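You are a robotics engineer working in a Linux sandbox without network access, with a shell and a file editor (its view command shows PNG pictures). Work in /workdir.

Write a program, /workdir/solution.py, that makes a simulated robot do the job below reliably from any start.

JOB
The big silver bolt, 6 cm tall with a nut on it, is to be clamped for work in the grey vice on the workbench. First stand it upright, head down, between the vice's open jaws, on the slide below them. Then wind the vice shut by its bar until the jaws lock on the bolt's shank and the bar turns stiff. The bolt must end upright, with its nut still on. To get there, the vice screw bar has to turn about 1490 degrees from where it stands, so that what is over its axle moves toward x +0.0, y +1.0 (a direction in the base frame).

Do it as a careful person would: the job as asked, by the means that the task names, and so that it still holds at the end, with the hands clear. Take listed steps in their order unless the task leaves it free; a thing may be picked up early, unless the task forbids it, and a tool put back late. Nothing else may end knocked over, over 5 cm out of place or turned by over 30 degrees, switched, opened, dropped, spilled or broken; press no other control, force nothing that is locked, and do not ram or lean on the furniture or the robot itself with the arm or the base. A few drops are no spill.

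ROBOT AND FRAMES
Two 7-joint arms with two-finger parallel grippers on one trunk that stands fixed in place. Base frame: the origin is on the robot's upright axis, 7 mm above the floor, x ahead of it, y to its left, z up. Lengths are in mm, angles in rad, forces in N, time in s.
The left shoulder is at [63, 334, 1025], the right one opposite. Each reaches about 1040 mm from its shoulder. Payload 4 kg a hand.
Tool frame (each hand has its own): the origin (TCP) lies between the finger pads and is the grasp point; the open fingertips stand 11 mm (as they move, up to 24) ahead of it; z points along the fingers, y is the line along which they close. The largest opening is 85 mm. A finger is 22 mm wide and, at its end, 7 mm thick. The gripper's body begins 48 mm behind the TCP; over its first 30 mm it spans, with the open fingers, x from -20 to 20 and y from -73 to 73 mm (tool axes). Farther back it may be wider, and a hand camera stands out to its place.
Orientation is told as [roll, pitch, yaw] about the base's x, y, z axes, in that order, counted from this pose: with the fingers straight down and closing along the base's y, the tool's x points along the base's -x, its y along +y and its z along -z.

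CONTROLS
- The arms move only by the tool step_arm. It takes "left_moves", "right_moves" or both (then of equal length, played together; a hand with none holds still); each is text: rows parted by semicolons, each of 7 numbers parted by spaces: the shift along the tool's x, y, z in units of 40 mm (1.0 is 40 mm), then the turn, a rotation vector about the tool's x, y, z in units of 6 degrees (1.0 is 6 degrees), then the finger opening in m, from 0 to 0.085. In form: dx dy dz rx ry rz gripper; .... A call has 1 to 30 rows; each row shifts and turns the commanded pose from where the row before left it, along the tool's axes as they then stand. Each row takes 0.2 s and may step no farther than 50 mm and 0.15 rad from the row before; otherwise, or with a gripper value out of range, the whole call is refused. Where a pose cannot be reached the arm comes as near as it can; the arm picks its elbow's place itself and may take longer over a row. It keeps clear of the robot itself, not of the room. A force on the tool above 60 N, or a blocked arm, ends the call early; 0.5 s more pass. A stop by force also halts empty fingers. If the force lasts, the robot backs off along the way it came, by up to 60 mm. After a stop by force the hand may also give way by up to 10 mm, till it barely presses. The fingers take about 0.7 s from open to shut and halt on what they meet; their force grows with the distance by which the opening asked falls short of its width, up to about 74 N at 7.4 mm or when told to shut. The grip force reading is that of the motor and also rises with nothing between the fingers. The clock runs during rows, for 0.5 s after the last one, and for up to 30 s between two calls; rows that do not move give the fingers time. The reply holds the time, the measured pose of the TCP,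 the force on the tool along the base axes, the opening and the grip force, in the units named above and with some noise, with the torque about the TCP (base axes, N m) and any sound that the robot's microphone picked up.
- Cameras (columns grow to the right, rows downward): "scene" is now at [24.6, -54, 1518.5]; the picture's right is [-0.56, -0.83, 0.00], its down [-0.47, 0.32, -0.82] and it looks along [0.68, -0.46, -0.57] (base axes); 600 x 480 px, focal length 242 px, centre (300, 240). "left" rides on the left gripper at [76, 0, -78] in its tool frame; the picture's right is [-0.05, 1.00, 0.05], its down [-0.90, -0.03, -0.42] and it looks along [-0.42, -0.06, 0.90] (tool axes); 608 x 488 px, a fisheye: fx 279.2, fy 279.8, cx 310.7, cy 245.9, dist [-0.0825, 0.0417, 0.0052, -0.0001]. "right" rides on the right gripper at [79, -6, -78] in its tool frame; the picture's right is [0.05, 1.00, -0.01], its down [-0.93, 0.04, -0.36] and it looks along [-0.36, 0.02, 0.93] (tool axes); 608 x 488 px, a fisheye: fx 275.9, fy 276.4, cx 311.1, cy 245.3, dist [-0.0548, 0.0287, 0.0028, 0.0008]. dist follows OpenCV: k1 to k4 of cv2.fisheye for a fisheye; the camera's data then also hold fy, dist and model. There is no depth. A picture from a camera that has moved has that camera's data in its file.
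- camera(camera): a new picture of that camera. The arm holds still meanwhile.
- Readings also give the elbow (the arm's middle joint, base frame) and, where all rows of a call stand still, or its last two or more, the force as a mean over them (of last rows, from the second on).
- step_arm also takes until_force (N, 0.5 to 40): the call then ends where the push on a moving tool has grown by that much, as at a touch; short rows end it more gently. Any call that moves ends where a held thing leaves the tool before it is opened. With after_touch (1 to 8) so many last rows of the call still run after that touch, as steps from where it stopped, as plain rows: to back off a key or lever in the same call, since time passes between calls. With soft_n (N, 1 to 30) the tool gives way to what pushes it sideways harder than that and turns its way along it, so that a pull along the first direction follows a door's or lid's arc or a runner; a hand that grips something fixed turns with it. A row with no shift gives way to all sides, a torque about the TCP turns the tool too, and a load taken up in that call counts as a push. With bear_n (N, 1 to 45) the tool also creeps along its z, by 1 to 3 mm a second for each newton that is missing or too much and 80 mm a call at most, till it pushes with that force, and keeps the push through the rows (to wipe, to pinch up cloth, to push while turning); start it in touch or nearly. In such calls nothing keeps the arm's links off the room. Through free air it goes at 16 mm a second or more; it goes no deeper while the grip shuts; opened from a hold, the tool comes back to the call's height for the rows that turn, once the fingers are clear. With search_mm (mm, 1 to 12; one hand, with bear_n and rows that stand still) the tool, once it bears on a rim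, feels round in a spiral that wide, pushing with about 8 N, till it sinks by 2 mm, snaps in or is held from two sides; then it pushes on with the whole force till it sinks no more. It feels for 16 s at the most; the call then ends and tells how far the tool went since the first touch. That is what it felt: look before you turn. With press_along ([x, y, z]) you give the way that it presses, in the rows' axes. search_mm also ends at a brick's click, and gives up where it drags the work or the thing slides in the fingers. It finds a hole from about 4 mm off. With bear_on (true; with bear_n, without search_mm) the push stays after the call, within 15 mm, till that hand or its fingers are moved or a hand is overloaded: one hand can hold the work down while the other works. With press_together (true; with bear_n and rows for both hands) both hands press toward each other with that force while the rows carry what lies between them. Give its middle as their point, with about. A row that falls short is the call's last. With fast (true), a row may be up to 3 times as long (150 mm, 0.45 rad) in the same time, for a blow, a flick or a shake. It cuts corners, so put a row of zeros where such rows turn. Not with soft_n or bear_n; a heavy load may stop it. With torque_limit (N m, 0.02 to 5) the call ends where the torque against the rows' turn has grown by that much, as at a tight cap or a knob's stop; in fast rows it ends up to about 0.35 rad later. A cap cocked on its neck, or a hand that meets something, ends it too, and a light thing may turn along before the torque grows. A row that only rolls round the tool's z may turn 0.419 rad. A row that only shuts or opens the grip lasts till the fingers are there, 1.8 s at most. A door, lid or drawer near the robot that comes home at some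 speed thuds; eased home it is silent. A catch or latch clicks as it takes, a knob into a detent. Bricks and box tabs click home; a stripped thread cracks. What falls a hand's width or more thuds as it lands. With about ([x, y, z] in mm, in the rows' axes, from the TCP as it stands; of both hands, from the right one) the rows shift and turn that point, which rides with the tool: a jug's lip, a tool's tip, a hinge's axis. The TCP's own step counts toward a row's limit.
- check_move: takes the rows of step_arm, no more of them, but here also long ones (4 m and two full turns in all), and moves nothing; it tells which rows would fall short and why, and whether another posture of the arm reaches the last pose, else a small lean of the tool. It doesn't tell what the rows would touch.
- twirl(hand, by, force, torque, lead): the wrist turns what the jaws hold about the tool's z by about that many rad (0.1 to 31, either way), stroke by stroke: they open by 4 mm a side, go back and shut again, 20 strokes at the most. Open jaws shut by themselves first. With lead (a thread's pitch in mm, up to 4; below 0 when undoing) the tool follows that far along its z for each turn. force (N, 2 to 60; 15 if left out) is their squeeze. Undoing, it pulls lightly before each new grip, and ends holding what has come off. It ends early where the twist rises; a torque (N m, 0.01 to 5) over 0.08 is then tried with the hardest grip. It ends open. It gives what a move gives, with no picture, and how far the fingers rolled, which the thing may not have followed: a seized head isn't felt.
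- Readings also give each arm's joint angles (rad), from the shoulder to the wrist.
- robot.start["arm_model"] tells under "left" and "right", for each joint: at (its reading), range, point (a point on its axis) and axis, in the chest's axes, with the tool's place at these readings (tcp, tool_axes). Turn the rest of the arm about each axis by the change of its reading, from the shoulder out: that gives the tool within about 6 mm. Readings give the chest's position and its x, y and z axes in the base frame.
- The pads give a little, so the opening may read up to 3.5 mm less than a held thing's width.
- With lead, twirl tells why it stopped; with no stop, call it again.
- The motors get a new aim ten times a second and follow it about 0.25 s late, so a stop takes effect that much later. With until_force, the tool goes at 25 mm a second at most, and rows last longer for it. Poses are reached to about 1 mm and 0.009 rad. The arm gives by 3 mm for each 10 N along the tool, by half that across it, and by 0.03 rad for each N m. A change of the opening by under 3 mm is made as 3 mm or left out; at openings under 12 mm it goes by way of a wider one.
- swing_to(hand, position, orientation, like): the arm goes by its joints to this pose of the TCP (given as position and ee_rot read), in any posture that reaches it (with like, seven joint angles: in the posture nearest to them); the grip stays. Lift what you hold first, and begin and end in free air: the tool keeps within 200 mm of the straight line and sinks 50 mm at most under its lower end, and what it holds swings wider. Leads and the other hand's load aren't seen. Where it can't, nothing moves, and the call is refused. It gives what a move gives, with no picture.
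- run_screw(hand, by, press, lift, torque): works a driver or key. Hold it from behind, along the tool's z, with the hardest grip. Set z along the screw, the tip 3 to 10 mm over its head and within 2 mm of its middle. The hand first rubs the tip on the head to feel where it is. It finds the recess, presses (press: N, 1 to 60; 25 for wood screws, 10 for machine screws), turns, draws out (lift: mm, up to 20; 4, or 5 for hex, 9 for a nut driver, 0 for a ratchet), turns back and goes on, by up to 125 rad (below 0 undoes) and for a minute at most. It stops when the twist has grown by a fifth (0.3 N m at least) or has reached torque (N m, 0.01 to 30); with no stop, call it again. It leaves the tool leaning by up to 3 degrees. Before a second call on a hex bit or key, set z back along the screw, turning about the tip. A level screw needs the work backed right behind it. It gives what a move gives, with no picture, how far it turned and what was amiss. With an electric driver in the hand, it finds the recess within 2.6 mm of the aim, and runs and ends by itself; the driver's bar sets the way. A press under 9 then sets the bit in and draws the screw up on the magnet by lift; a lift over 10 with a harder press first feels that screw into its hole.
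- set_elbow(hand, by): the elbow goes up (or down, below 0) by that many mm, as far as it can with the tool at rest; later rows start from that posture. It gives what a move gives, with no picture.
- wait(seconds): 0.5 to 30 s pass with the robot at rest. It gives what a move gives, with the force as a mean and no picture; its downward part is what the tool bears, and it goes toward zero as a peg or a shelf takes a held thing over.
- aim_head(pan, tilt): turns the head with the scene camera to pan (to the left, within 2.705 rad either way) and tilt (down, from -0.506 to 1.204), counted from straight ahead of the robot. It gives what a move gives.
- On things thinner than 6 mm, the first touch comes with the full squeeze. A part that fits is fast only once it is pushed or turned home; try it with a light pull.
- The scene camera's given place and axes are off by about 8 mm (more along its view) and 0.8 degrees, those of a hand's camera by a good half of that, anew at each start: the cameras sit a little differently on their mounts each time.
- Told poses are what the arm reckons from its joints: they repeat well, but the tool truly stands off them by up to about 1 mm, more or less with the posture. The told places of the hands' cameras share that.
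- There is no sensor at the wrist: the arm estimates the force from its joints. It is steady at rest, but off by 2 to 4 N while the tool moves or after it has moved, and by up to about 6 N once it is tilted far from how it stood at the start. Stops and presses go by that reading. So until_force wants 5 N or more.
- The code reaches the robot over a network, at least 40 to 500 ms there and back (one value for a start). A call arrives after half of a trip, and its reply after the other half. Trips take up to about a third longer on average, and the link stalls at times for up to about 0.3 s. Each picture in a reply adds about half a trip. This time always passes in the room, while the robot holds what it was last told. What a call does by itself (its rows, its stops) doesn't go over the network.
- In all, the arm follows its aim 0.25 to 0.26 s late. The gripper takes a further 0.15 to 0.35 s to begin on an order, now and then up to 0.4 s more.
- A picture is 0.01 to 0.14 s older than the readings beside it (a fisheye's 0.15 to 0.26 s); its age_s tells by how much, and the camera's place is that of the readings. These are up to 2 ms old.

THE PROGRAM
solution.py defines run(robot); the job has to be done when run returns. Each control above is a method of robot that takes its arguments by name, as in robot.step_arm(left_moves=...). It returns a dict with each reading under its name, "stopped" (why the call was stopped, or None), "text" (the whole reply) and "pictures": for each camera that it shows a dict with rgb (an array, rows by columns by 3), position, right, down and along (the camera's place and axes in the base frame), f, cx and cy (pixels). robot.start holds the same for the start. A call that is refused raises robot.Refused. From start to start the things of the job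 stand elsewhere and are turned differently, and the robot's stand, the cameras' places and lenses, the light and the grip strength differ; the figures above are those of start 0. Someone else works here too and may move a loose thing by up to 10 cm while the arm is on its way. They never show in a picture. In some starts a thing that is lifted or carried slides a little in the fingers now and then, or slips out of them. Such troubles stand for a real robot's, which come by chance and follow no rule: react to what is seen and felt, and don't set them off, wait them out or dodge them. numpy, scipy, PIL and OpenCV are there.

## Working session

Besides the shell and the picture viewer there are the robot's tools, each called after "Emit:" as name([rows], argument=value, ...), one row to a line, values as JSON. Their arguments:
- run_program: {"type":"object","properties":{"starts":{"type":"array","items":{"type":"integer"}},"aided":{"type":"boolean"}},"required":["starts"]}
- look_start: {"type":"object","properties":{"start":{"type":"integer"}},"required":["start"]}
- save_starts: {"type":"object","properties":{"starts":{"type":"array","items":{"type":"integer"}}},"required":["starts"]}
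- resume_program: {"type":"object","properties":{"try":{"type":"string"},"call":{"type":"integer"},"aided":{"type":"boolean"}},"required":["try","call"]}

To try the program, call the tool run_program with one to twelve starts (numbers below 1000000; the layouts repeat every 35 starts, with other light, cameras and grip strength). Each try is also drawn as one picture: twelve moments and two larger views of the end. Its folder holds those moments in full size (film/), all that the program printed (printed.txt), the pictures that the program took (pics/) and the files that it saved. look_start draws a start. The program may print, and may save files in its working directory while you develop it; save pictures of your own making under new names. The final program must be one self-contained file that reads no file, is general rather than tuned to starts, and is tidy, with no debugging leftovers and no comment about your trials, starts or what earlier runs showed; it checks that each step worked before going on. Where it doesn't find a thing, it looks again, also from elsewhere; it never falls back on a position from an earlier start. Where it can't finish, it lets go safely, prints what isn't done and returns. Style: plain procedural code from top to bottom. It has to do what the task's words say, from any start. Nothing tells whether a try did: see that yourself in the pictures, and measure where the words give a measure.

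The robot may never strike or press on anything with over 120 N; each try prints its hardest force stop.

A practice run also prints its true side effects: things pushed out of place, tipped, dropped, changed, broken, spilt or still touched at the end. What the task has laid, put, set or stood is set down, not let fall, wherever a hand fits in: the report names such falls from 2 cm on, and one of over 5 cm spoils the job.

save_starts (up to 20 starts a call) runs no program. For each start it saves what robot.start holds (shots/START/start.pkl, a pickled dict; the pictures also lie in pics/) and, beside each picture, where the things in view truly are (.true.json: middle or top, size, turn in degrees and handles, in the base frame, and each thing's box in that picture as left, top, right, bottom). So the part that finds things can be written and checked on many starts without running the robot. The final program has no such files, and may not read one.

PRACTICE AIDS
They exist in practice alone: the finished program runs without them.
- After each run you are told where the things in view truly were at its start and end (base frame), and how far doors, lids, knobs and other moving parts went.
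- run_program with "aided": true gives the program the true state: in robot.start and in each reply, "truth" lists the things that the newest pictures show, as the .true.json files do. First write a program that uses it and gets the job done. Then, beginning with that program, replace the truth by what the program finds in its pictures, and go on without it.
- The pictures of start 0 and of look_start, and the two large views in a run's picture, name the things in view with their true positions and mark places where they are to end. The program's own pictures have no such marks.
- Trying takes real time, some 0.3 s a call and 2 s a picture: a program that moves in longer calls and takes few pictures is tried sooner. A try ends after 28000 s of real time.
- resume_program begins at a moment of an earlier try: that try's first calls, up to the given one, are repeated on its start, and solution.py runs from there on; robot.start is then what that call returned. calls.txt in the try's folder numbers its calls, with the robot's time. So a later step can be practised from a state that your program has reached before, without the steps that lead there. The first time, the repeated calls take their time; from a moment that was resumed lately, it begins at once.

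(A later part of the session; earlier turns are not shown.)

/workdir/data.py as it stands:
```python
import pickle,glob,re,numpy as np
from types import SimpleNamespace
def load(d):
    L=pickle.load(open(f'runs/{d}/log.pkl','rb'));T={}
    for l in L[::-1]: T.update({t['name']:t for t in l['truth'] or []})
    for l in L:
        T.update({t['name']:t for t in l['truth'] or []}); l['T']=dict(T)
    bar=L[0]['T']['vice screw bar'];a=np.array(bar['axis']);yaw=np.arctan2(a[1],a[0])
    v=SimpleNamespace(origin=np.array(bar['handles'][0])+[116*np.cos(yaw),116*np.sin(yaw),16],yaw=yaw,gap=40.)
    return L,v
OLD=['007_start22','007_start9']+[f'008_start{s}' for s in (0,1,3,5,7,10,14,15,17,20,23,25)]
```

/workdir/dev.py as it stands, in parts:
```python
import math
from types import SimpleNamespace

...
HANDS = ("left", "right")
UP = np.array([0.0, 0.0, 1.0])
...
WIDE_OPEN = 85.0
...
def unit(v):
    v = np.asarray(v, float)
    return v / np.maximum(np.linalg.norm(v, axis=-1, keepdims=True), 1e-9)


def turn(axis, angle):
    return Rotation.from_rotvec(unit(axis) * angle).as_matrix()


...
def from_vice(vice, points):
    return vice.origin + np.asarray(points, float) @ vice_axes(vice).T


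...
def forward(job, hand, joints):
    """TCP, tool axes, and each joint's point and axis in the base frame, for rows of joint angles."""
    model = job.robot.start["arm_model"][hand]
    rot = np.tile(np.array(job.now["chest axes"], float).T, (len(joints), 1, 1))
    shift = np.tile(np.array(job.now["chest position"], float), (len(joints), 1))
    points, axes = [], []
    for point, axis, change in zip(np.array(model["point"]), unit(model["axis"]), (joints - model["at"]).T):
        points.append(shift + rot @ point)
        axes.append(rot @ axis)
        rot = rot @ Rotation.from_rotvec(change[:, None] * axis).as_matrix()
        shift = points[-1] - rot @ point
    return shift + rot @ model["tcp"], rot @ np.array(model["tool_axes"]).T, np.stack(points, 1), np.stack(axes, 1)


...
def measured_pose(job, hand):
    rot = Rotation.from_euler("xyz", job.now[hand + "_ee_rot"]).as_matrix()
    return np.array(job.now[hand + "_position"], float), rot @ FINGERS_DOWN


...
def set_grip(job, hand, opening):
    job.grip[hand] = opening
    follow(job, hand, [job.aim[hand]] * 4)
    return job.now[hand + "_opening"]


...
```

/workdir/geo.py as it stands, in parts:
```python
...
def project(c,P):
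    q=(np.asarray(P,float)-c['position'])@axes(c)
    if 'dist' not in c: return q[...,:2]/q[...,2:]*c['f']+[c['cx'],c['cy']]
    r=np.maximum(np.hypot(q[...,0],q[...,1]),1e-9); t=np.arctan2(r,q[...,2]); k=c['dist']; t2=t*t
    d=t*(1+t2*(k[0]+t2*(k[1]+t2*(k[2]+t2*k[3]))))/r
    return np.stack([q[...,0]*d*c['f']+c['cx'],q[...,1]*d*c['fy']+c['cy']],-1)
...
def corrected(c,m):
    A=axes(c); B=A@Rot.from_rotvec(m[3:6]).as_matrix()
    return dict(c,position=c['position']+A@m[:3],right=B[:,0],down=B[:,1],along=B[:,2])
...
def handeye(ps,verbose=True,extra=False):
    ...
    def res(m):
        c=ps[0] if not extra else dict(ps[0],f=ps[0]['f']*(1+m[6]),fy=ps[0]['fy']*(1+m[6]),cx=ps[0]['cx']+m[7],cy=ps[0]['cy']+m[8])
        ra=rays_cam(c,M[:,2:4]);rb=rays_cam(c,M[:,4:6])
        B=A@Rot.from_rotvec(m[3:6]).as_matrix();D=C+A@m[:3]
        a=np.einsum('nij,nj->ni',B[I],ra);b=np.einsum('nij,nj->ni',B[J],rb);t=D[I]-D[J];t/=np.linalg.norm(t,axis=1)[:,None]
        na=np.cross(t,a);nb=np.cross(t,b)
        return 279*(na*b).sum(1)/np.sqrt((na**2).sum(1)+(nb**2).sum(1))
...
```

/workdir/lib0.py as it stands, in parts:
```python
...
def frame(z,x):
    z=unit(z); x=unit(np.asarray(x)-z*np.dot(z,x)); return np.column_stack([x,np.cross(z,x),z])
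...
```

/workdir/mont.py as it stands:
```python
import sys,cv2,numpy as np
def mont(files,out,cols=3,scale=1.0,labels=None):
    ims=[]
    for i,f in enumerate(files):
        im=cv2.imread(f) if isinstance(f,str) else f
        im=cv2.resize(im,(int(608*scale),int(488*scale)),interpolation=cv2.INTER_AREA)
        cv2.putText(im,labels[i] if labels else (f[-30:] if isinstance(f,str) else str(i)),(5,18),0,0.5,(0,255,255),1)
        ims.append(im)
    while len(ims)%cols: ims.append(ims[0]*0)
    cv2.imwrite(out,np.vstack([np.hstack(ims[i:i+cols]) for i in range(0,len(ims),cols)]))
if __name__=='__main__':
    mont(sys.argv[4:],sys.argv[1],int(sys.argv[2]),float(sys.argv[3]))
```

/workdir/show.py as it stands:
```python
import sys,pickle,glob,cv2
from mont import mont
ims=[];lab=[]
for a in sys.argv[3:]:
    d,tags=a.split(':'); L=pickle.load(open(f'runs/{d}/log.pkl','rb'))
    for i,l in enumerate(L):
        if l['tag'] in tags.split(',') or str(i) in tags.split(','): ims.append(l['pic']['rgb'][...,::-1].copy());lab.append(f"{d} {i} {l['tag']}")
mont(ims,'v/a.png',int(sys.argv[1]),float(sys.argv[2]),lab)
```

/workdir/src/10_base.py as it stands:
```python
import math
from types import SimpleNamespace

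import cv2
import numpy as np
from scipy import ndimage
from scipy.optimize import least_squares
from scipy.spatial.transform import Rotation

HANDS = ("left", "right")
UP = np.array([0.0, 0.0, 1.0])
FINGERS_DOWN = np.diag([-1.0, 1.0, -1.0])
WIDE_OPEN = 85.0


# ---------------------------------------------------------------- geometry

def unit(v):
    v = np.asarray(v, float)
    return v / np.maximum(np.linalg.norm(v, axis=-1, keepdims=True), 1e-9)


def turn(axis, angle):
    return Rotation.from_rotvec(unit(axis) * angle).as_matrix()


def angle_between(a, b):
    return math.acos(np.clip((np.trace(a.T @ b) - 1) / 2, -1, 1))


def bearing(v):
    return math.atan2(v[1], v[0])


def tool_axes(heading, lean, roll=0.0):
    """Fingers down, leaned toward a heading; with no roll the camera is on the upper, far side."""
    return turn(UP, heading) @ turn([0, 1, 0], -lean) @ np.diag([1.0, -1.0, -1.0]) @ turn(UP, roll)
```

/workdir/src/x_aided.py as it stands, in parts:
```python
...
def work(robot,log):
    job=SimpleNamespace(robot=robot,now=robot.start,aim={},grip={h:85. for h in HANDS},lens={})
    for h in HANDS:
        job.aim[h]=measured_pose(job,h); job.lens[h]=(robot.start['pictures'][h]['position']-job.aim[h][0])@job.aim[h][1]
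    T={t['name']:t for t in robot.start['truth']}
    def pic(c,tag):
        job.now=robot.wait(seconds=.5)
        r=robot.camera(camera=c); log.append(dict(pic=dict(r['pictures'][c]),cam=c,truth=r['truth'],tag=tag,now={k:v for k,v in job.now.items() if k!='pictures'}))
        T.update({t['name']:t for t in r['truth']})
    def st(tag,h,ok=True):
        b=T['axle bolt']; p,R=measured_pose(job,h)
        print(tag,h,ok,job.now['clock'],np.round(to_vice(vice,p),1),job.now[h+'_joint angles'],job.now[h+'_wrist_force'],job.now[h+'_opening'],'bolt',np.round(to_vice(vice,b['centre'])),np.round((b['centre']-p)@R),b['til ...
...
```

View /workdir/v/a.png

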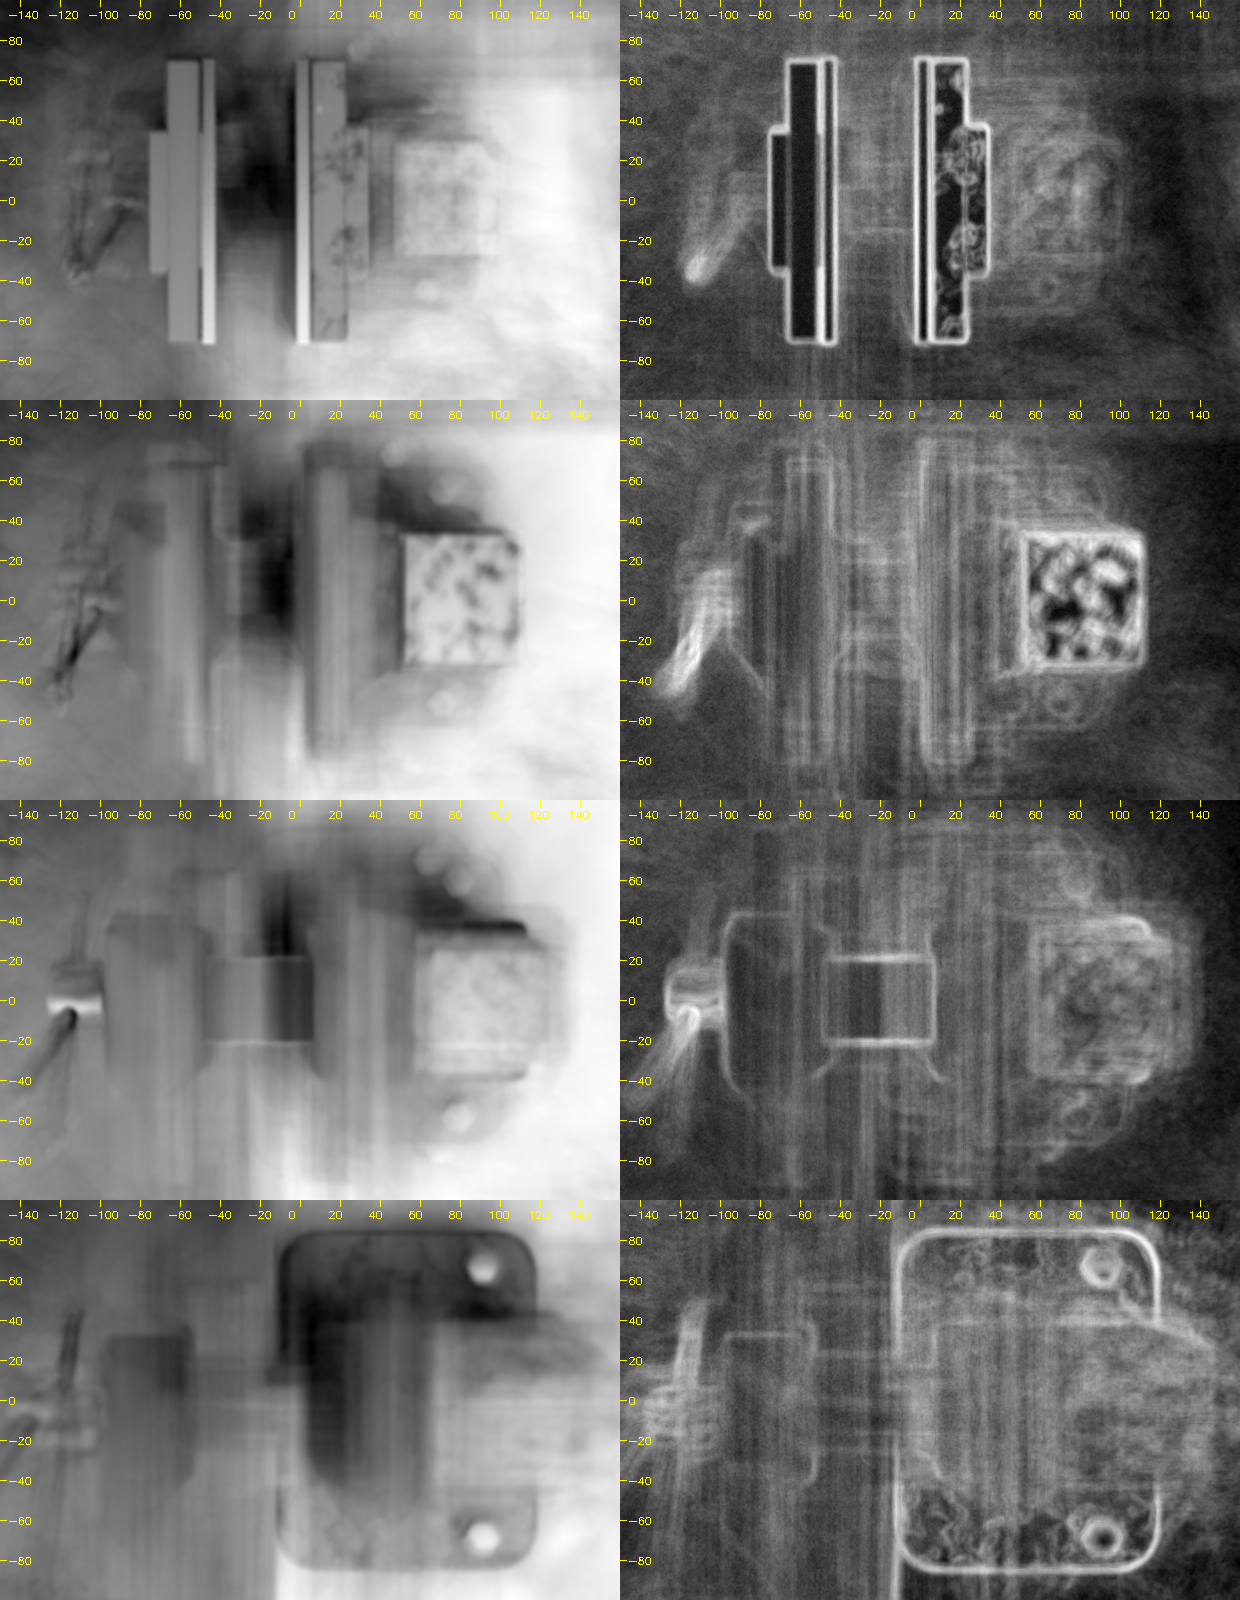

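```bash
cd /workdir && cat > t9.py <<'EOF'
from data import *
import geo,cv2
from dev import from_vice,unit
from scipy import ndimage
M=pickle.load(open('mounts.pkl','rb'))
P=[]
for d in OLD:
    L,v=load(d)
    for l in L:
        if l['tag']=='survey':
            p=geo.corrected(l['pic'],M[d]); g=np.log(p['rgb'].mean(2)+20)
            p['g']=[ndimage.gaussian_filter(g,.8,order=o) for o in ((0,1),(1,0))];P.append((p,v))
E={'fface':([-2,-66,61.5],[-2,66,61.5]),'fplate':([4.5,-66,61.5],[4.5,66,61.5]),'fwing+':([23,42,61],[23,66,61]),'fwing-':([23,-42,61],[23,-66,61]),'fbody':([34,-30,61],[34,30,61]),
'fend+':([0,70,61],[20,70,61]),'fend-':([0,-70,61],[20,-70,61]),'fb+':([26,38,61],[32,38,61]),'fb-':([26,-38,61],[32,-38,61]),
'mface':([-42,-66,61.5],[-42,66,61.5]),'mplate':([-48.5,-66,61.5],[-48.5,66,61.5]),'mwing+':([-67,42,61],[-67,66,61]),'mwing-':([-67,-42,61],[-67,-66,61]),'mbody':([-75,-30,61],[-75,30,61]),
'mend+':([-44,70,61],[-64,70,61]),'mend-':([-44,-70,61],[-64,-70,61]),'mb+':([-69,35,61],[-73,35,61]),'mb-':([-69,-35,61],[-73,-35,61]),
'slide+':([-35,21,0],[-5,21,0]),'slide-':([-35,-21,0],[-5,-21,0]),'anvf':([52,-28,33],[52,28,33]),'anvb':([110,-28,33],[110,28,33]),'anv+':([56,33,33],[105,33,33]),'anv-':([56,-33,33],[105,-33,33]),
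'base+':([15,85,-50],[95,85,-50]),'base-':([15,-85,-50],[95,-85,-50]),'baseb+':([119,45,-50],[119,62,-50]),'baseb-':([119,-45,-50],[119,-62,-50]),'basef+':([-11,45,-50],[-11,62,-50]),'basef-':([-11,-45,-50],[-11,-62,-50]),
'benchf':([-12,-100,-62],[-12,-300,-62]),'benchl':([0,170,-62],[200,170,-62]),'mfront':([-98,-28,5],[-98,28,5])}
for n,(a,b) in E.items():
    a=np.array(a,float);b=np.array(b,float);t=unit(b-a);u=np.abs(np.cross(t,[0,0,1]))
    du,dz=np.meshgrid(np.arange(-3,3.1,.25)*(4 if n=='benchl' else 1),np.arange(-8,8.1,.5),indexing='ij')
    pts=np.linspace(a,b,8)[None,None]+(du[...,None]*u+dz[...,None]*[0,0,1])[:,:,None];S=0
    for p,v in P:
        uv=geo.project(p,from_vice(v,pts));tt=unit(geo.project(p,from_vice(v,pts+t))-uv)
        gx,gy=[ndimage.map_coordinates(g,[uv[...,1],uv[...,0]],order=1) for g in p['g']]
        c=np.abs(gx*tt[...,1]-gy*tt[...,0]);S=S+(c/(c+.05)).mean(-1)/len(P)
    i=np.unravel_index(S.argmax(),S.shape);print(n,a@u+du[i],a[2]+dz[i],S.max().round(2))
EOF
python t9.py
```

```text
fface -2.25 62.5 0.69
fplate 4.0 62.5 0.6
fwing+ 23.25 61.5 0.64
fwing- 22.25 62.5 0.53
fbody 33.75 62.5 0.64
fend+ 70.5 63.5 0.58
fend- -70.75 61.0 0.54
fb+ 37.75 61.0 0.66
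fb- -38.75 60.0 0.47
mface -42.5 62.5 0.61
mplate -49.25 63.5 0.57
mwing+ -66.25 62.5 0.56
mwing- -66.0 62.0 0.51
mbody -75.25 62.5 0.55
mend+ 70.0 61.5 0.53
mend- -71.25 61.5 0.47
mb+ 35.25 60.0 0.61
mb- -36.25 59.0 0.45
slide+ 21.5 -1.0 0.49
slide- -20.25 0.5 0.53
anvf 53.25 26.5 0.64
anvb 113.0 26.5 0.6
anv+ 32.25 26.0 0.72
anv- -32.75 25.0 0.57
base+ 86.25 -53.5 0.47
base- -86.0 -54.0 0.49
baseb+ 118.0 -49.0 0.61
baseb- 118.25 -48.5 0.52
basef+ -11.75 -48.0 0.58
basef- -11.75 -52.5 0.58
benchf -11.0 -61.5 0.68
benchl 170.0 -63.0 0.79
mfront -98.5 2.5 0.44
```

```bash
cd /workdir && python - <<'EOF'
import re
s=open('data.py').read().replace('116*','113.7*'); open('data.py','w').write(s)
s=open('src/10_base.py').read().replace('import math\n','import itertools\nimport math\n')
s+='''def level(headings):
    headings = np.asarray(headings, float)
    return np.stack([np.cos(headings), np.sin(headings), 0 * headings], -1)


def grid(*ranges):
    return np.array(list(itertools.product(*ranges)), float)


def climb(score, guess, steps, halvings=4):
    """Pattern search for the nearest peak of a score that takes rows of parameters."""
    offsets = grid(*[(0, -step, step) if step else (0,) for step in steps])
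    for _ in range(40):
        scores = score(guess + offsets)
        guess = guess + offsets[scores.argmax()]
        if scores.argmax() == 0:
            offsets, halvings = offsets / 2, halvings - 1
            if halvings < 0:
                break
    return guess, scores.max()


def peaks(places, scores, spacing, count):
    """Indices of the best scores whose places lie that far apart."""
    scores, found = scores.copy(), []
    while len(found) < count and np.isfinite(scores.max()):
        found.append(scores.argmax())
        scores[np.linalg.norm(places - places[found[-1]], axis=1) < spacing] = -np.inf
    return found


'''
open('src/10_base.py','w').write(s)
EOF
cat > src/15_shapes.py <<'EOF'
# ---------------------------------------------------------------- shapes

# The vice's frame: origin on the slide's top under the middle of the fixed jaw's face,
# x along the screw and away from the bar, z up.
BENCH_Z = -62.0
BENCH_EDGE = -9.0
JAW_TOP = 62.3
SCREW_Z = -16.0
BAR_X = -73.7           # from the moving jaw's face
BAR_REACH = 76.0
SCREW_LEAD = 6.0
BOLT_HEIGHT = 60.0
NUT_TOP = 23.0
NUT_RADIUS = 13.0
SHANK = 16.0
FINGERTIP = 24.0        # ahead of the TCP, with the fingers nearly shut
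PAD_HALF = 11.0


def from_vice(vice, points):
    return vice.origin + np.asarray(points, float) @ turn(UP, vice.yaw).T


def to_vice(vice, points):
    return (np.asarray(points, float) - vice.origin) @ turn(UP, vice.yaw)


def vice_blocks(gap):
    """The vice as boxes (low corner, high corner) in its own frame."""
    fixed = [[[0, -70, 36], [25, 70, 62]], [[9, -38, -50], [36, 38, 62]], [[9, -40, -50], [50, 40, 42]],
             [[9, -40, -50], [95, 40, 0]], [[9, -33, -32], [115, 33, 26]], [[-9, -85, BENCH_Z], [120, 85, -48]],
             [[-gap - 8, -21, -32], [148 - gap, 21, 0]]]
    moving = [[[-24, -70, 36], [0, 70, 62]], [[-33, -35, -34], [-7, 35, 62]],
              [[-44, -35, -34], [-7, 35, 42]], [[-56, -35, -34], [-7, 35, 22]]]
    return np.vstack([fixed, np.array(moving) - [gap, 0, 0]])


def mirrored_edges(lines):
    """Points along the lines and along their mirror images across the screw, and the lines' directions."""
    lines = np.array(lines, float)
    points, directions = [], []
    for a, b in np.vstack([lines, lines * [1, -1, 1]]):
        points.extend(np.linspace(a, b, 4))
        directions.extend([unit(b - a)] * 4)
    return np.array(points), np.array(directions)


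FIXED_EDGES = mirrored_edges(
    [[(0, 8, JAW_TOP), (0, 66, JAW_TOP)], [(6.3, 8, JAW_TOP), (6.3, 66, JAW_TOP)], [(25, 43, 62), (25, 66, 62)],
     [(36, 4, 62), (36, 32, 62)], [(3, 70.5, 62), (22, 70.5, 62)], [(55.5, 4, 26), (55.5, 28, 26)],
     [(115, 4, 26), (115, 28, 26)], [(60, 32.5, 26), (110, 32.5, 26)], [(25, 85.5, -52), (95, 85.5, -52)],
     [(120.5, 45, -49), (120.5, 62, -49)]])
MOVING_EDGES = mirrored_edges(
    [[(0, 12, JAW_TOP), (0, 66, JAW_TOP)], [(-6.6, 8, JAW_TOP), (-6.6, 66, JAW_TOP)],
     [(-23.8, 42, 62), (-23.8, 66, 62)], [(-33, 4, 62), (-33, 30, 62)], [(-3, 70.5, 62), (-21, 70.5, 62)]])


def hand_blocks(opening):
    """The fingers, gripper, camera and wrist as boxes in the tool frame."""
    half, tip = opening / 2, FINGERTIP - 13 * (opening / WIDE_OPEN) ** 2
    finger = np.array([[[-11, half, tip - 6], [11, half + 7, tip]], [[-11, half, tip - 38], [11, half + 13, tip - 7]],
                       [[-14, half, -34], [14, half + 30, tip - 40]]])
    body = [[[x0, -y, z0], [x1, y, z1]] for x0, x1, y, z0, z1 in (
        (-15, 15, half / 2 + 48, -50, -38), (-20, 20, half / 4 + 61, -90, -58), (-38, 38, 38, -150, -98),
        (-44, 44, 44, -260, -160), (-44, 44, 44, -350, -290), (40, 82, 46, -200, -142), (55, 98, 20, -115, -76))]
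    return np.vstack([finger, np.sort(finger * [1, -1, 1], axis=1), body])


def hand_points(opening):
    blocks = hand_blocks(opening)
    shares = grid(*[(0, 0.5, 1)] * 3)
    return (blocks[:, None, 0] + shares * (blocks[:, 1] - blocks[:, 0])[:, None]).reshape(-1, 3)


def clearance(points, blocks):
    """Least distance from the points (last axis but one) to the boxes."""
    outside = np.maximum(blocks[:, 0] - points[..., None, :], points[..., None, :] - blocks[:, 1])
    return np.linalg.norm(np.maximum(outside, 0), axis=-1).min((-1, -2))


def hidden(eye, points, blocks):
    """Whether one of the boxes lies between the eye and each point."""
    shares = (blocks - eye) / ((points - eye)[..., None, None, :] + 1e-9)
    enter, leave = shares.min(-2).max(-1), shares.max(-2).min(-1)
    return ((enter < leave) & (enter > 0) & (enter < 0.99)).any(-1)


EOF
cat > src/30_pictures.py <<'EOF'
# ---------------------------------------------------------------- pictures

def fisheye_radius(picture, angles):
    return angles * np.polyval([*picture["dist"][::-1], 1], angles * angles)


def project(view, points):
    picture, seen = view.picture, (points - view.place) @ view.axes
    if "dist" in picture:
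        off_axis = np.hypot(seen[..., 0], seen[..., 1]) + 1e-9
        scale = fisheye_radius(picture, np.minimum(np.arctan2(off_axis, seen[..., 2]), 1.6)) / off_axis
    else:
        scale = 1 / np.maximum(seen[..., 2], 1)
    focal = [picture["f"], picture.get("fy", picture["f"])]
    return seen[..., :2] * scale[..., None] * focal + [picture["cx"], picture["cy"]]


def sight_lines(picture, pixels):
    """Unit rays of a fisheye's pixels, in the camera's axes."""
    flat = (pixels - [picture["cx"], picture["cy"]]) / [picture["f"], picture["fy"]]
    table = np.linspace(0, 1.6, 1000)
    angles = np.interp(np.linalg.norm(flat, axis=1), fisheye_radius(picture, table), table)
    return np.column_stack([unit(flat) * np.sin(angles)[:, None], np.cos(angles)])


def sample(image, pixels):
    return ndimage.map_coordinates(image, [pixels[..., 1], pixels[..., 0]], order=1)


def make_view(camera, picture, pose=None, opening=None):
    """A picture with its log brightness and its edges: a sharp and a blurred field of doubled edge angles."""
    rgb = np.asarray(picture["rgb"], np.float32)
    brightness = np.log(rgb.mean(2) + 20)
    slope = ndimage.gaussian_filter(brightness, 0.9, (0, 1)) + 1j * ndimage.gaussian_filter(brightness, 0.9, (1, 0))
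    edges = slope ** 2 / (np.abs(slope) + 0.005) / (np.abs(slope) + 0.04)
    told = np.array(picture["position"], float), np.column_stack([picture[k] for k in ("right", "down", "along")])
    return SimpleNamespace(camera=camera, picture=picture, told=told, place=told[0], axes=told[1], pose=pose,
                           opening=opening, rgb=rgb, brightness=ndimage.gaussian_filter(brightness, 1.2),
                           edges={"sharp": edges, "blurred": ndimage.gaussian_filter(edges, 2.0)})


def mounted(view, mount):
    """The camera's place and axes, given its shift and turn on its bracket."""
    place, axes = view.told
    return place + axes @ mount[:3], axes @ Rotation.from_rotvec(mount[3:]).as_matrix()


def look(job, camera):
    job.now = job.robot.wait(seconds=0.5)
    picture = job.robot.camera(camera=camera)["pictures"][camera]
    if camera not in HANDS:
        return make_view(camera, picture)
    view = make_view(camera, picture, measured_pose(job, camera), job.now[camera + "_opening"])
    view.place, view.axes = mounted(view, job.mount.get(camera, np.zeros(6)))
    return view


def find_mount(views):
    """How a hand's camera truly sits: so that sight lines to features that the views share meet."""
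    sift = cv2.SIFT_create(contrastThreshold=0.02)
    features = [sift.detectAndCompute(view.rgb.mean(2).astype(np.uint8), None) for view in views]
    matches = []
    for i, j in itertools.combinations([k for k, (spots, _) in enumerate(features) if len(spots) > 10], 2):
        for best, second in cv2.BFMatcher().knnMatch(features[i][1], features[j][1], k=2):
            a, b = features[i][0][best.queryIdx].pt, features[j][0][best.trainIdx].pt
            if best.distance < 0.7 * second.distance and math.dist(a, b) > 3 \
                    and math.dist(views[i].place, views[j].place) > 25:
                matches.append((i, j, *a, *b))
    if len(matches) < 60:
        return None
    matches = np.array(matches)
    first, second = matches[:, :2].T.astype(int)
    rays = [sight_lines(views[0].picture, matches[:, k:k + 2] - 0.25) for k in (2, 4)]
    spread = np.array([5, 5, 8, 0.01, 0.01, 0.01])

    def misses(mount):
        places, axes = map(np.array, zip(*[mounted(view, mount) for view in views]))
        a, b = np.einsum("nij,nj->ni", axes[first], rays[0]), np.einsum("nij,nj->ni", axes[second], rays[1])
        normals = np.cross(unit(places[first] - places[second]), [a, b])
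        pixels = views[0].picture["f"] * (normals[0] * b).sum(1) / np.sqrt((normals ** 2).sum((0, 2)))
        return np.concatenate([pixels, 0.3 * mount / spread])

    mount = np.zeros(6)
    for tolerance in (4, 1, 0.4):
        mount = least_squares(misses, mount, loss="cauchy", f_scale=tolerance, x_scale=spread).x
    return mount


def edge_support(view, points, directions, field):
    """From -1 to 1: how well the picture shows an edge at each point that runs in its direction."""
    pixels = project(view, points)
    along = unit(project(view, points + directions) - pixels) @ [1, 1j]
    return -(sample(view.edges[field], pixels) * np.conj(along) ** 2).real


def in_sight(view, points):
    """Whether each point is in the picture, and not behind the camera's own hand."""
    pixels = project(view, points)
    seen = ((pixels > 8) & (pixels < np.array(view.brightness.shape[::-1]) - 8)).all(-1)
    if view.pose:
        place, axes = view.pose
        seen &= unit(points - view.place) @ view.axes[:, 2] > 0.5
        seen &= ~hidden((view.place - place) @ axes, (points - place) @ axes, hand_blocks(view.opening)[:9])
    return seen


EOF
cat > src/35_vice.py <<'EOF'
# ---------------------------------------------------------------- finding the vice

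def placed(poses, points):
    """Points of the vice's frame for rows of (x, y, z, yaw)."""
    ahead, left = level(poses[:, 3])[:, None], level(poses[:, 3] + math.pi / 2)[:, None]
    return poses[:, None, :3] + points[..., :1] * ahead + points[..., 1:2] * left + points[..., 2:] * UP


def vice_support(views, poses, edges, field):
    points, directions = placed(poses, edges[0]), placed(poses * [0, 0, 0, 1], edges[1])
    return np.mean([edge_support(view, points, directions, field).mean(1) for view in views], 0)


def vice_contrast(views, poses):
    """How much each pose looks like a dark body that stands on the edge of a bright bench."""
    body = grid([15, 50, 85], [-65, -45, 45, 65], [-48])
    bench = np.vstack([grid([15, 60, 105], [-145, -115, 115, 145], [BENCH_Z]), grid([165], [-100, 100], [BENCH_Z])])
    beyond = grid([-40, -80], [-200, -140, 140], [BENCH_Z])
    total, count = 0, 0
    for view in views:
        dark, bright, floor = (sample(view.brightness, project(view, placed(poses, part)))
                               for part in (body, bench, beyond))
        white = bright.mean(1) - 0.5 * bright.std(1)
        seen = in_sight(view, poses[:, :3])
        total += seen * np.minimum(white - dark.mean(1) - 0.5 * dark.std(1), 1.5 * (white - floor.mean(1)))
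        count += seen
    return total / np.maximum(count, 2)


def vice_candidates(views):
    """Rough poses of what may be the vice, within the arms' reach and facing the robot, the likeliest first."""
    poses = grid(range(150, 1000, 20), range(-800, 801, 20), [920], np.radians(range(-180, 180, 12)))
    poses = poses[(poses[:, :3] * level(poses[:, 3])).sum(1) > 150]
    scores = np.concatenate([vice_contrast(views, part) for part in np.array_split(poses, 20)])
    found = []
    for index in peaks(poses[:, :2], scores, 80, 6):
        pose, contrast = climb(lambda rows: vice_contrast(views, rows), poses[index], [10, 10, 10, 0.1], 1)
        nearby = pose + grid(range(-20, 21, 5), range(-20, 21, 5), [0], np.radians(range(-12, 13, 4)))
        support = [vice_support([view], nearby, FIXED_EDGES, "sharp").max()
                   for view in views if in_sight(view, pose[None, :3])[0]]
        found.append((contrast, np.mean(support), pose))
    return found


EOF
cat > b.sh <<'EOF'
cat src/[1-8]*.py > dev.py
EOF
sh b.sh; cat > t10.py <<'EOF'
from data import *
from dev import *
import time
np.set_printoptions(suppress=True,precision=2)
for d in OLD:
    L,v=load(d); V=[]
    for l in L:
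        if l['tag']=='over':
            c=l['cam'];job=SimpleNamespace(now=l['now'])
            V.append(make_view(c,l['pic']) if c=='scene' else make_view(c,l['pic'],measured_pose(job,c),85))
    t=time.time();F=vice_candidates(V)
    print(d,round(time.time()-t,1),np.round(to_vice(v,F[0][2][:3])),round(math.degrees(F[0][2][3]-v.yaw)),[(round(float(f[0]),2),round(float(f[1]),2),int(np.linalg.norm(f[2][:3]-v.origin))) for f in F[:4]])
EOF
python t10.py
```

```text
007_start22 0.8 [367. 117.  23.] -79 [(0.37, 0.15, 386), (0.35, 0.37, 18), (0.35, 0.16, 383), (0.21, 0.09, 1247)]
007_start9 0.8 [-121. -635.  -19.] -69 [(0.47, 0.1, 646), (0.4, 0.23, 29), (0.39, 0.14, 925), (0.4, 0.19, 754)]
008_start0 0.8 [355. 104.  20.] -71 [(0.38, 0.17, 370), (0.38, 0.4, 18), (0.23, 0.22, 396), (0.2, 0.09, 696)]
008_start1 0.8 [373. 104.  13.] -69 [(0.48, 0.21, 387), (0.42, 0.35, 29), (0.37, 0.26, 304), (0.27, 0.19, 602)]
008_start3 0.8 [ 29. 263.  -5.] 1 [(0.48, 0.23, 264), (0.4, 0.22, 387), (0.29, 0.15, 359), (0.2, 0.06, 572)]
008_start5 0.8 [-2. -8. 32.] 0 [(0.38, 0.27, 33), (0.36, 0.16, 385), (0.32, 0.13, 76), (0.24, 0.17, 327)]
008_start7 0.8 [ 3.  8. -2.] 5 [(0.41, 0.41, 9), (0.33, 0.18, 372), (0.29, 0.13, 359), (0.33, 0.19, 366)]
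008_start10 0.8 [360. 100.  15.] -69 [(0.47, 0.21, 374), (0.52, 0.36, 30), (0.26, 0.26, 294), (0.21, 0.14, 372)]
008_start14 0.8 [  1.  -3. -17.] 5 [(0.54, 0.4, 17), (0.51, 0.2, 216), (0.42, 0.06, 264), (0.41, 0.19, 74)]
008_start15 0.9 [ 1.  3. -8.] 3 [(0.43, 0.38, 8), (0.35, 0.24, 380), (0.31, 0.05, 349), (0.25, 0.08, 185)]
008_start17 0.9 [-135. -363.   -2.] -62 [(0.41, 0.09, 386), (0.41, 0.39, 29), (0.3, 0.06, 880), (0.3, 0.06, 210)]
008_start20 0.9 [19. -4. -1.] 11 [(0.47, 0.37, 19), (0.33, 0.18, 374), (0.35, 0.05, 658), (0.26, 0.14, 597)]
008_start23 0.9 [357. 100.   3.] -64 [(0.31, 0.14, 371), (0.3, 0.19, 46), (0.29, 0.17, 340), (0.25, 0.12, 216)]
008_start25 0.8 [ -7.  18. -10.] -8 [(0.51, 0.39, 22), (0.46, 0.01, 259), (0.33, 0.13, 377), (0.22, 0.16, 374)]
```

```bash
cd /workdir && python - <<'EOF'
s=open('src/30_pictures.py').read()
s=s.replace('''    """A picture with its log brightness and its edges: a sharp and a blurred field of doubled edge angles."""
    rgb = np.asarray(picture["rgb"], np.float32)
    brightness = np.log(rgb.mean(2) + 20)
''','''    """A picture with its log brightness, its tints free of colour cast, and fields of doubled edge angles."""
    rgb = np.asarray(picture["rgb"], np.float32)
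    brightness = np.log(rgb.mean(2) + 20)
    tint = cv2.GaussianBlur(np.log(rgb + 20) - brightness[..., None], (0, 0), 1.2)
    tint -= np.median(tint[(rgb.min(2) > 50) & (rgb.max(2) < 245)], axis=0)
''').replace('''                           edges={"sharp"''','''                           tint=tint, colour=np.ptp(tint, axis=2),
                           edges={"sharp"''')
open('src/30_pictures.py','w').write(s)
s=open('src/35_vice.py').read()
a=s.index('def vice_contrast')
s=s[:a]+'''def vice_contrast(views, poses):
    """How much each pose looks like a dark grey body that stands on the edge of a bright bench."""
    body = np.vstack([grid([15, 50, 85], [-65, -45, 45, 65], [-48]), grid([15, -50], [-50, 0, 50], [50])])
    bench = np.vstack([grid([15, 60, 105], [-145, -115, 115, 145], [BENCH_Z]), grid([165], [-100, 100], [BENCH_Z])])
    beyond = grid([-40, -80], [-200, -140, 140], [BENCH_Z])
    total, count = 0, 0
    for view in views:
        pixels = [project(view, placed(poses, part)) for part in (body, bench, beyond)]
        dark, bright, floor = (np.sort(sample(view.brightness, part)) for part in pixels)
        white = bright[:, 3:9].mean(1)
        contrast = np.minimum(white - dark[:, 6:].mean(1), 1.5 * (white - floor[:, 2:].mean(1)))
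        dimness = np.maximum(np.percentile(view.brightness, 92) - white, 0)
        seen = in_sight(view, poses[:, :3])
        total += seen * (np.minimum(contrast, 0.7) - 2 * sample(view.colour, pixels[0]).mean(1) - 0.3 * dimness)
        count += seen
    return total / np.maximum(count, 2)


def vice_candidates(views):
    """Rough poses of what may be the vice, within the arms' reach and facing the robot, the likeliest first."""
    poses = grid(range(150, 1000, 20), range(-800, 801, 20), [890, 950], np.radians(range(-180, 180, 12)))
    poses = poses[(poses[:, :3] * level(poses[:, 3])).sum(1) > 150]
    scores = np.concatenate([vice_contrast(views, part) for part in np.array_split(poses, 20)])
    found = []
    for index in peaks(poses[:, :2], scores, 80, 6):
        pose, contrast = climb(lambda rows: vice_contrast(views, rows), poses[index], [10, 10, 10, 0.1], 1)
        facing = [view for view in views if in_sight(view, pose[None, :3])[0]]
        nearby = pose + grid(*[range(-36, 37, 6)] * 2, range(-30, 31, 10), np.radians(range(-20, 21, 5)))
        support = np.mean([ndimage.maximum_filter(
            vice_support([view], nearby, FIXED_EDGES, "sharp").reshape(13, 13, 7, 9), (3, 3, 3, 1))
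            for view in facing], 0).ravel() + vice_support(facing, nearby, FIXED_EDGES, "blurred")
        found.append((contrast, support.max(), nearby[support.argmax()]))
    return sorted(found, key=lambda item: -item[0] - item[1])


'''
open('src/35_vice.py','w').write(s)
EOF
sh b.sh; python t10.py
```

```text
007_start22 6.4 [1. 1. 8.] 1 [(0.32, 0.73, 8), (0.37, 0.27, 484), (0.21, 0.33, 1316), (0.14, 0.32, 657)]
007_start9 7.6 [ 401. -426.   41.] 9 [(0.21, 0.68, 586), (0.28, 0.44, 24), (0.33, 0.38, 905), (0.29, 0.36, 34)]
008_start0 5.3 [ 5. -4. -5.] 0 [(0.23, 0.6, 8), (0.23, 0.59, 7), (0.27, 0.42, 1250), (0.12, 0.38, 742)]
008_start1 8.2 [5. 9. 3.] 0 [(0.23, 0.73, 10), (0.31, 0.46, 21), (0.19, 0.32, 589), (0.2, 0.29, 644)]
008_start3 4.7 [ -7. 283.  25.] 1 [(0.22, 0.42, 284), (0.2, 0.35, 41), (0.21, 0.18, 87), (0.0, 0.11, 981)]
008_start5 6.3 [ 424. -430.   32.] 0 [(0.23, 0.68, 604), (0.26, 0.51, 14), (0.29, 0.42, 947), (0.27, 0.44, 37)]
008_start7 5.2 [ 3. -1. -7.] 2 [(0.26, 0.58, 7), (0.19, 0.37, 19), (0.21, 0.34, 23), (0.1, 0.26, 927)]
008_start10 6.0 [-0.  3.  0.] 2 [(0.34, 0.65, 3), (0.31, 0.4, 15), (0.26, 0.33, 1101), (0.06, 0.34, 403)]
008_start14 5.6 [  6.  -4. -22.] 0 [(0.38, 0.56, 23), (0.38, 0.45, 45), (0.24, 0.41, 87), (0.22, 0.2, 202)]
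008_start15 6.2 [-1. -9. -3.] -2 [(0.29, 0.55, 9), (0.23, 0.37, 858), (0.18, 0.4, 857), (0.3, 0.26, 989)]
008_start17 5.2 [ 7. -3.  3.] 1 [(0.21, 0.63, 8), (0.09, 0.58, 14), (0.08, 0.42, 609), (0.04, 0.38, 994)]
008_start20 6.5 [-3.  6. -6.] -3 [(0.36, 0.55, 9), (0.3, 0.45, 9), (0.28, 0.42, 881), (0.28, 0.39, 847)]
008_start23 5.2 [ 6. -1. -7.] -2 [(0.25, 0.59, 9), (0.25, 0.55, 19), (0.1, 0.26, 1139), (0.02, 0.23, 524)]
008_start25 5.2 [  5.  -6. -10.] 0 [(0.4, 0.7, 12), (0.35, 0.58, 44), (0.21, 0.45, 87), (0.08, 0.31, 330)]
numpy/_core/fromnumeric.py:3860: RuntimeWarning: Mean of empty slice.
  return _methods._mean(a, axis=axis, dtype=dtype,
numpy/_core/_methods.py:144: RuntimeWarning: invalid value encountered in scalar divide
  ret = ret.dtype.type(ret / rcount)
```

```bash
cd /workdir && python show.py 3 0.8 007_start9:over 008_start3:over 008_start14:over
```

```text
(no output)
```

View /workdir/v/a.png

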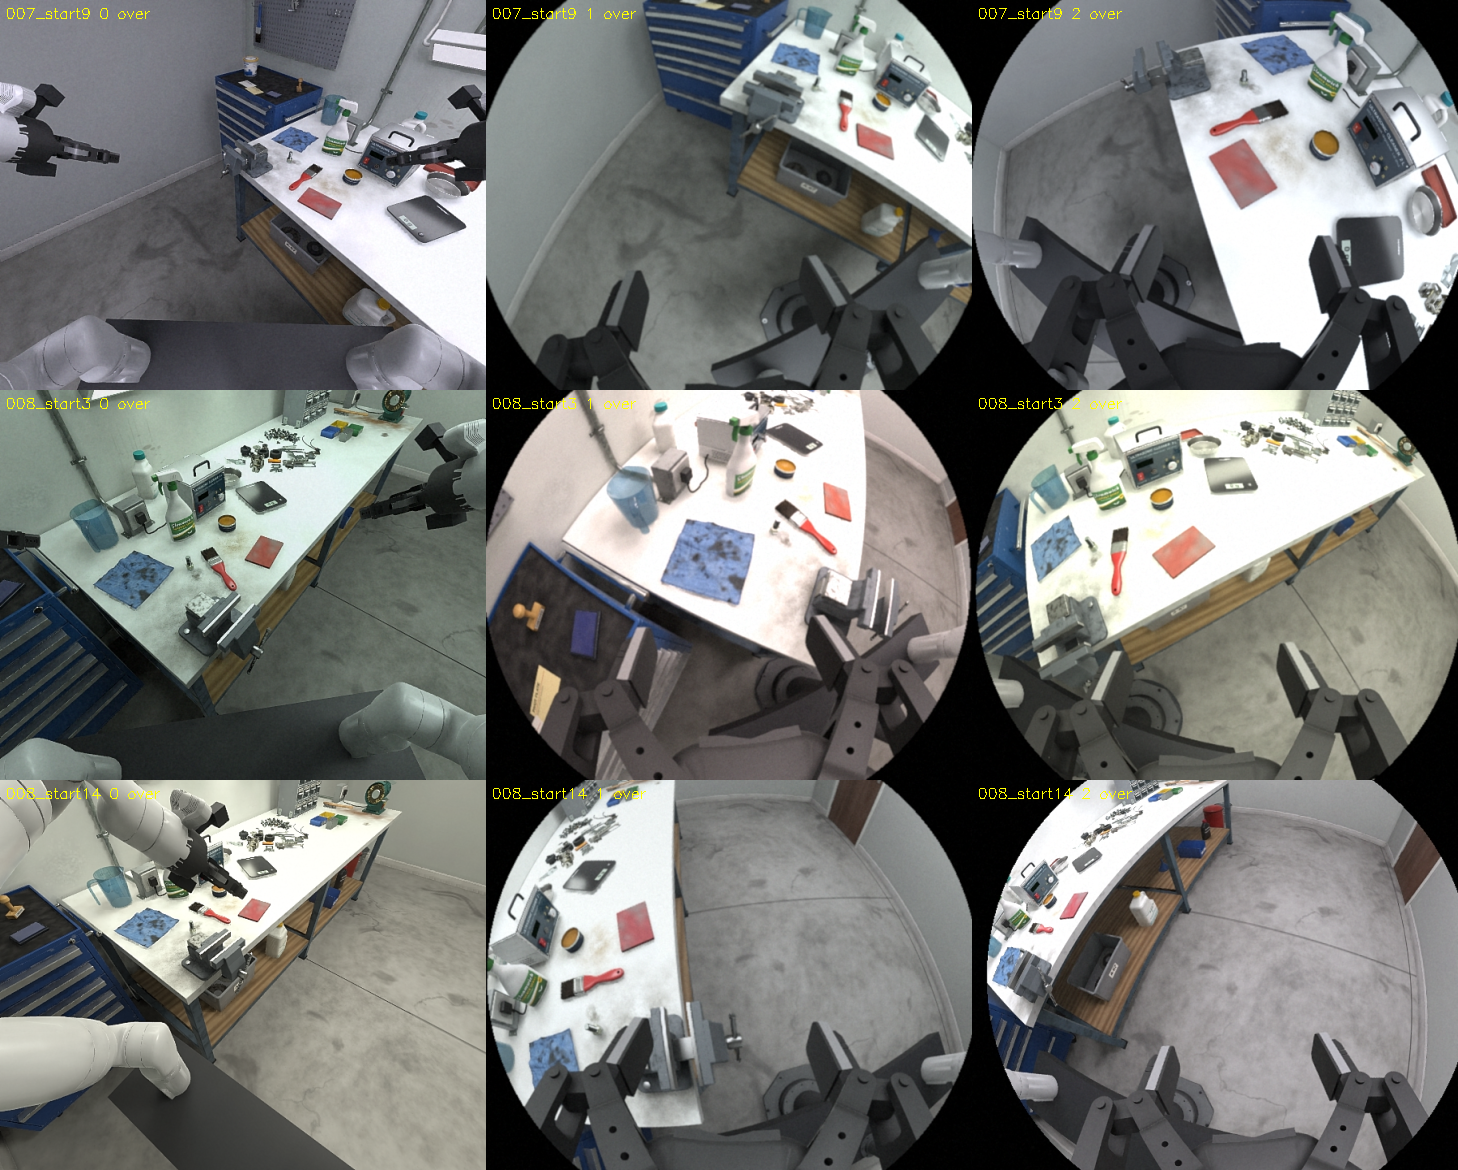

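```bash
cd /workdir && python - <<'EOF'
s=open('src/35_vice.py').read()
a=s.index('def vice_contrast')
s=s[:a]+'''def vice_contrast(views, poses):
    """How much each pose looks like a dark grey body that stands on the edge of a bright bench."""
    body = np.vstack([grid([15, 50, 85], [-65, -45, 45, 65], [-48]), grid([15, -50], [-50, 0, 50], [50])])
    bench = np.vstack([grid([15, 60, 105], [-145, -115, 115, 145], [BENCH_Z]), grid([165], [-100, 100], [BENCH_Z])])
    beyond = grid([-50, -160], [-330, -230, -130, 130, 230, 330], [BENCH_Z])
    total, count = 0, 0
    for view in views:
        pixels = [project(view, placed(poses, part)) for part in (body, bench, beyond)]
        dark, bright, floor = (np.sort(sample(view.brightness, part)) for part in pixels)
        white = bright[:, 3:9].mean(1)
        contrast = np.minimum(white - dark[:, 6:].mean(1), 0.15 + 1.5 * (white - floor[:, -3:].mean(1)))
        dimness = np.maximum(np.percentile(view.brightness, 92) - white, 0)
        seen = in_sight(view, poses[:, :3])
        total += seen * (np.minimum(contrast, 0.7) - 2 * sample(view.colour, pixels[0]).mean(1) - 0.3 * dimness)
        count += seen
    return total / (count + 1)


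def vice_candidates(views):
    """Rough poses of what may be the vice, within the arms' reach and facing the robot, the likeliest first."""
    poses = grid(range(150, 1000, 20), range(-800, 801, 20), [890, 950], np.radians(range(-180, 180, 12)))
    poses = poses[(poses[:, :3] * level(poses[:, 3])).sum(1) > 150]
    scores = np.concatenate([vice_contrast(views, part) for part in np.array_split(poses, 20)])
    found = []
    for index in peaks(poses[:, :2], scores, 80, 6):
        pose, contrast = climb(lambda rows: vice_contrast(views, rows) + vice_support(views, rows, BENCH_EDGES, "blurred") / 2, poses[index], [10, 10, 10, 0.1], 1)
        found.append((contrast, vice_contrast(views,pose[None])[0], pose))
    return sorted(found, key=lambda item: -item[0])


'''
open('src/35_vice.py','w').write(s)
s=open('src/15_shapes.py').read()
s=s.replace('''

def hand_blocks''','''BENCH_EDGES = mirrored_edges([[(BENCH_EDGE, 95, BENCH_Z), (BENCH_EDGE, 160, BENCH_Z)],
                              [(BENCH_EDGE, 200, BENCH_Z), (BENCH_EDGE, 400, BENCH_Z)]])


def hand_blocks''')
open('src/15_shapes.py','w').write(s)
EOF
sh b.sh; python t10.py
```

```text
007_start22 1.8 [-35.   0.  28.] -5 [(0.31, 0.21, 44), (0.21, 0.19, 34), (0.2, 0.08, 49), (0.18, 0.15, 745)]
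007_start9 1.9 [ 294. -845.   21.] -51 [(0.36, 0.33, 895), (0.26, 0.2, 61), (0.26, 0.2, 61), (0.09, 0.06, 608)]
008_start0 1.9 [-227. 1233.   -5.] 19 [(0.23, 0.23, 1253), (0.18, 0.16, 685), (0.16, 0.11, 42), (0.16, 0.12, 747)]
008_start1 1.9 [-12.  19.  -2.] -1 [(0.29, 0.18, 22), (0.26, 0.2, 69), (0.16, 0.13, 613), (0.14, 0.07, 545)]
008_start3 2.0 [ 55.  37. -20.] -21 [(0.22, 0.15, 68), (0.19, 0.16, 267), (0.15, 0.14, 56), (0.11, 0.0, 936)]
008_start5 2.0 [66.  6.  2.] -18 [(0.26, 0.19, 66), (0.26, 0.19, 66), (0.24, 0.25, 782), (0.1, 0.0, 1115)]
008_start7 2.0 [  6.   5. -27.] -2 [(0.3, 0.18, 28), (0.23, 0.16, 65), (0.13, 0.1, 884), (0.04, 0.0, 820)]
008_start10 2.1 [-6. 17. 25.] -1 [(0.31, 0.24, 30), (0.31, 0.17, 8), (0.31, 0.28, 1218), (0.14, 0.11, 467)]
008_start14 2.0 [-30.   5.  13.] 2 [(0.38, 0.29, 32), (0.27, 0.19, 85), (0.26, 0.17, 255), (0.15, 0.1, 165)]
008_start15 1.9 [11. -3. 22.] -6 [(0.31, 0.21, 24), (0.18, 0.13, 73), (0.18, 0.17, 684), (0.1, 0.09, 464)]
008_start17 1.9 [ 7. 20. -7.] -5 [(0.24, 0.12, 22), (0.16, 0.09, 77), (0.09, 0.08, 566), (0.07, 0.04, 692)]
008_start20 2.0 [-638.  576.   24.] 74 [(0.23, 0.22, 860), (0.22, 0.18, 23), (0.17, 0.13, 614), (0.12, 0.1, 604)]
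008_start23 1.9 [-4. 17. 13.] -1 [(0.21, 0.1, 21), (0.12, 0.13, 56), (0.08, 0.1, 1167), (0.05, 0.0, 771)]
008_start25 1.8 [ 51. 214. -70.] 1 [(0.29, 0.21, 230), (0.28, 0.17, 37), (0.2, 0.16, 256), (0.18, 0.13, 80)]
```

```bash
cd /workdir && cat > t11.py <<'EOF'
from data import *
from dev import *
def overs(d):
    L,v=load(d); V=[]
    for l in L:
        if l['tag']=='over':
            c=l['cam'];job=SimpleNamespace(now=l['now'])
            V.append(make_view(c,l['pic']) if c=='scene' else make_view(c,l['pic'],measured_pose(job,c),85))
    return V,v
if __name__=='__main__':
  out=[]
  xs=np.arange(1400,-100,-8);ys=np.arange(1000,-1000,-8)
  for d in OLD:
    V,v=overs(d)
    P=grid(xs,ys,[860]).reshape(len(xs),len(ys),3);W=[]
    for w in V:
        uv=project(w,P);seen=in_sight(w,P)
        white=np.clip(1+(sample(w.brightness,uv)-np.percentile(w.brightness,95)+.15)/.55-3*np.maximum(sample(w.colour,uv)-.1,0),0,1)
        W.append(np.where(seen,white,np.nan))
    m=np.nan_to_num(np.nanmean(W,0),nan=.5)
    out.append(np.hstack([np.nan_to_num(x,nan=.5) for x in W]+[m]))
  im=np.vstack([np.hstack(out[i:i+2]) for i in range(0,14,2)])
  cv2.imwrite('v/a.png',(im*255).astype(np.uint8))
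EOF
python t11.py 2>/dev/null
```

```text
(no output)
```

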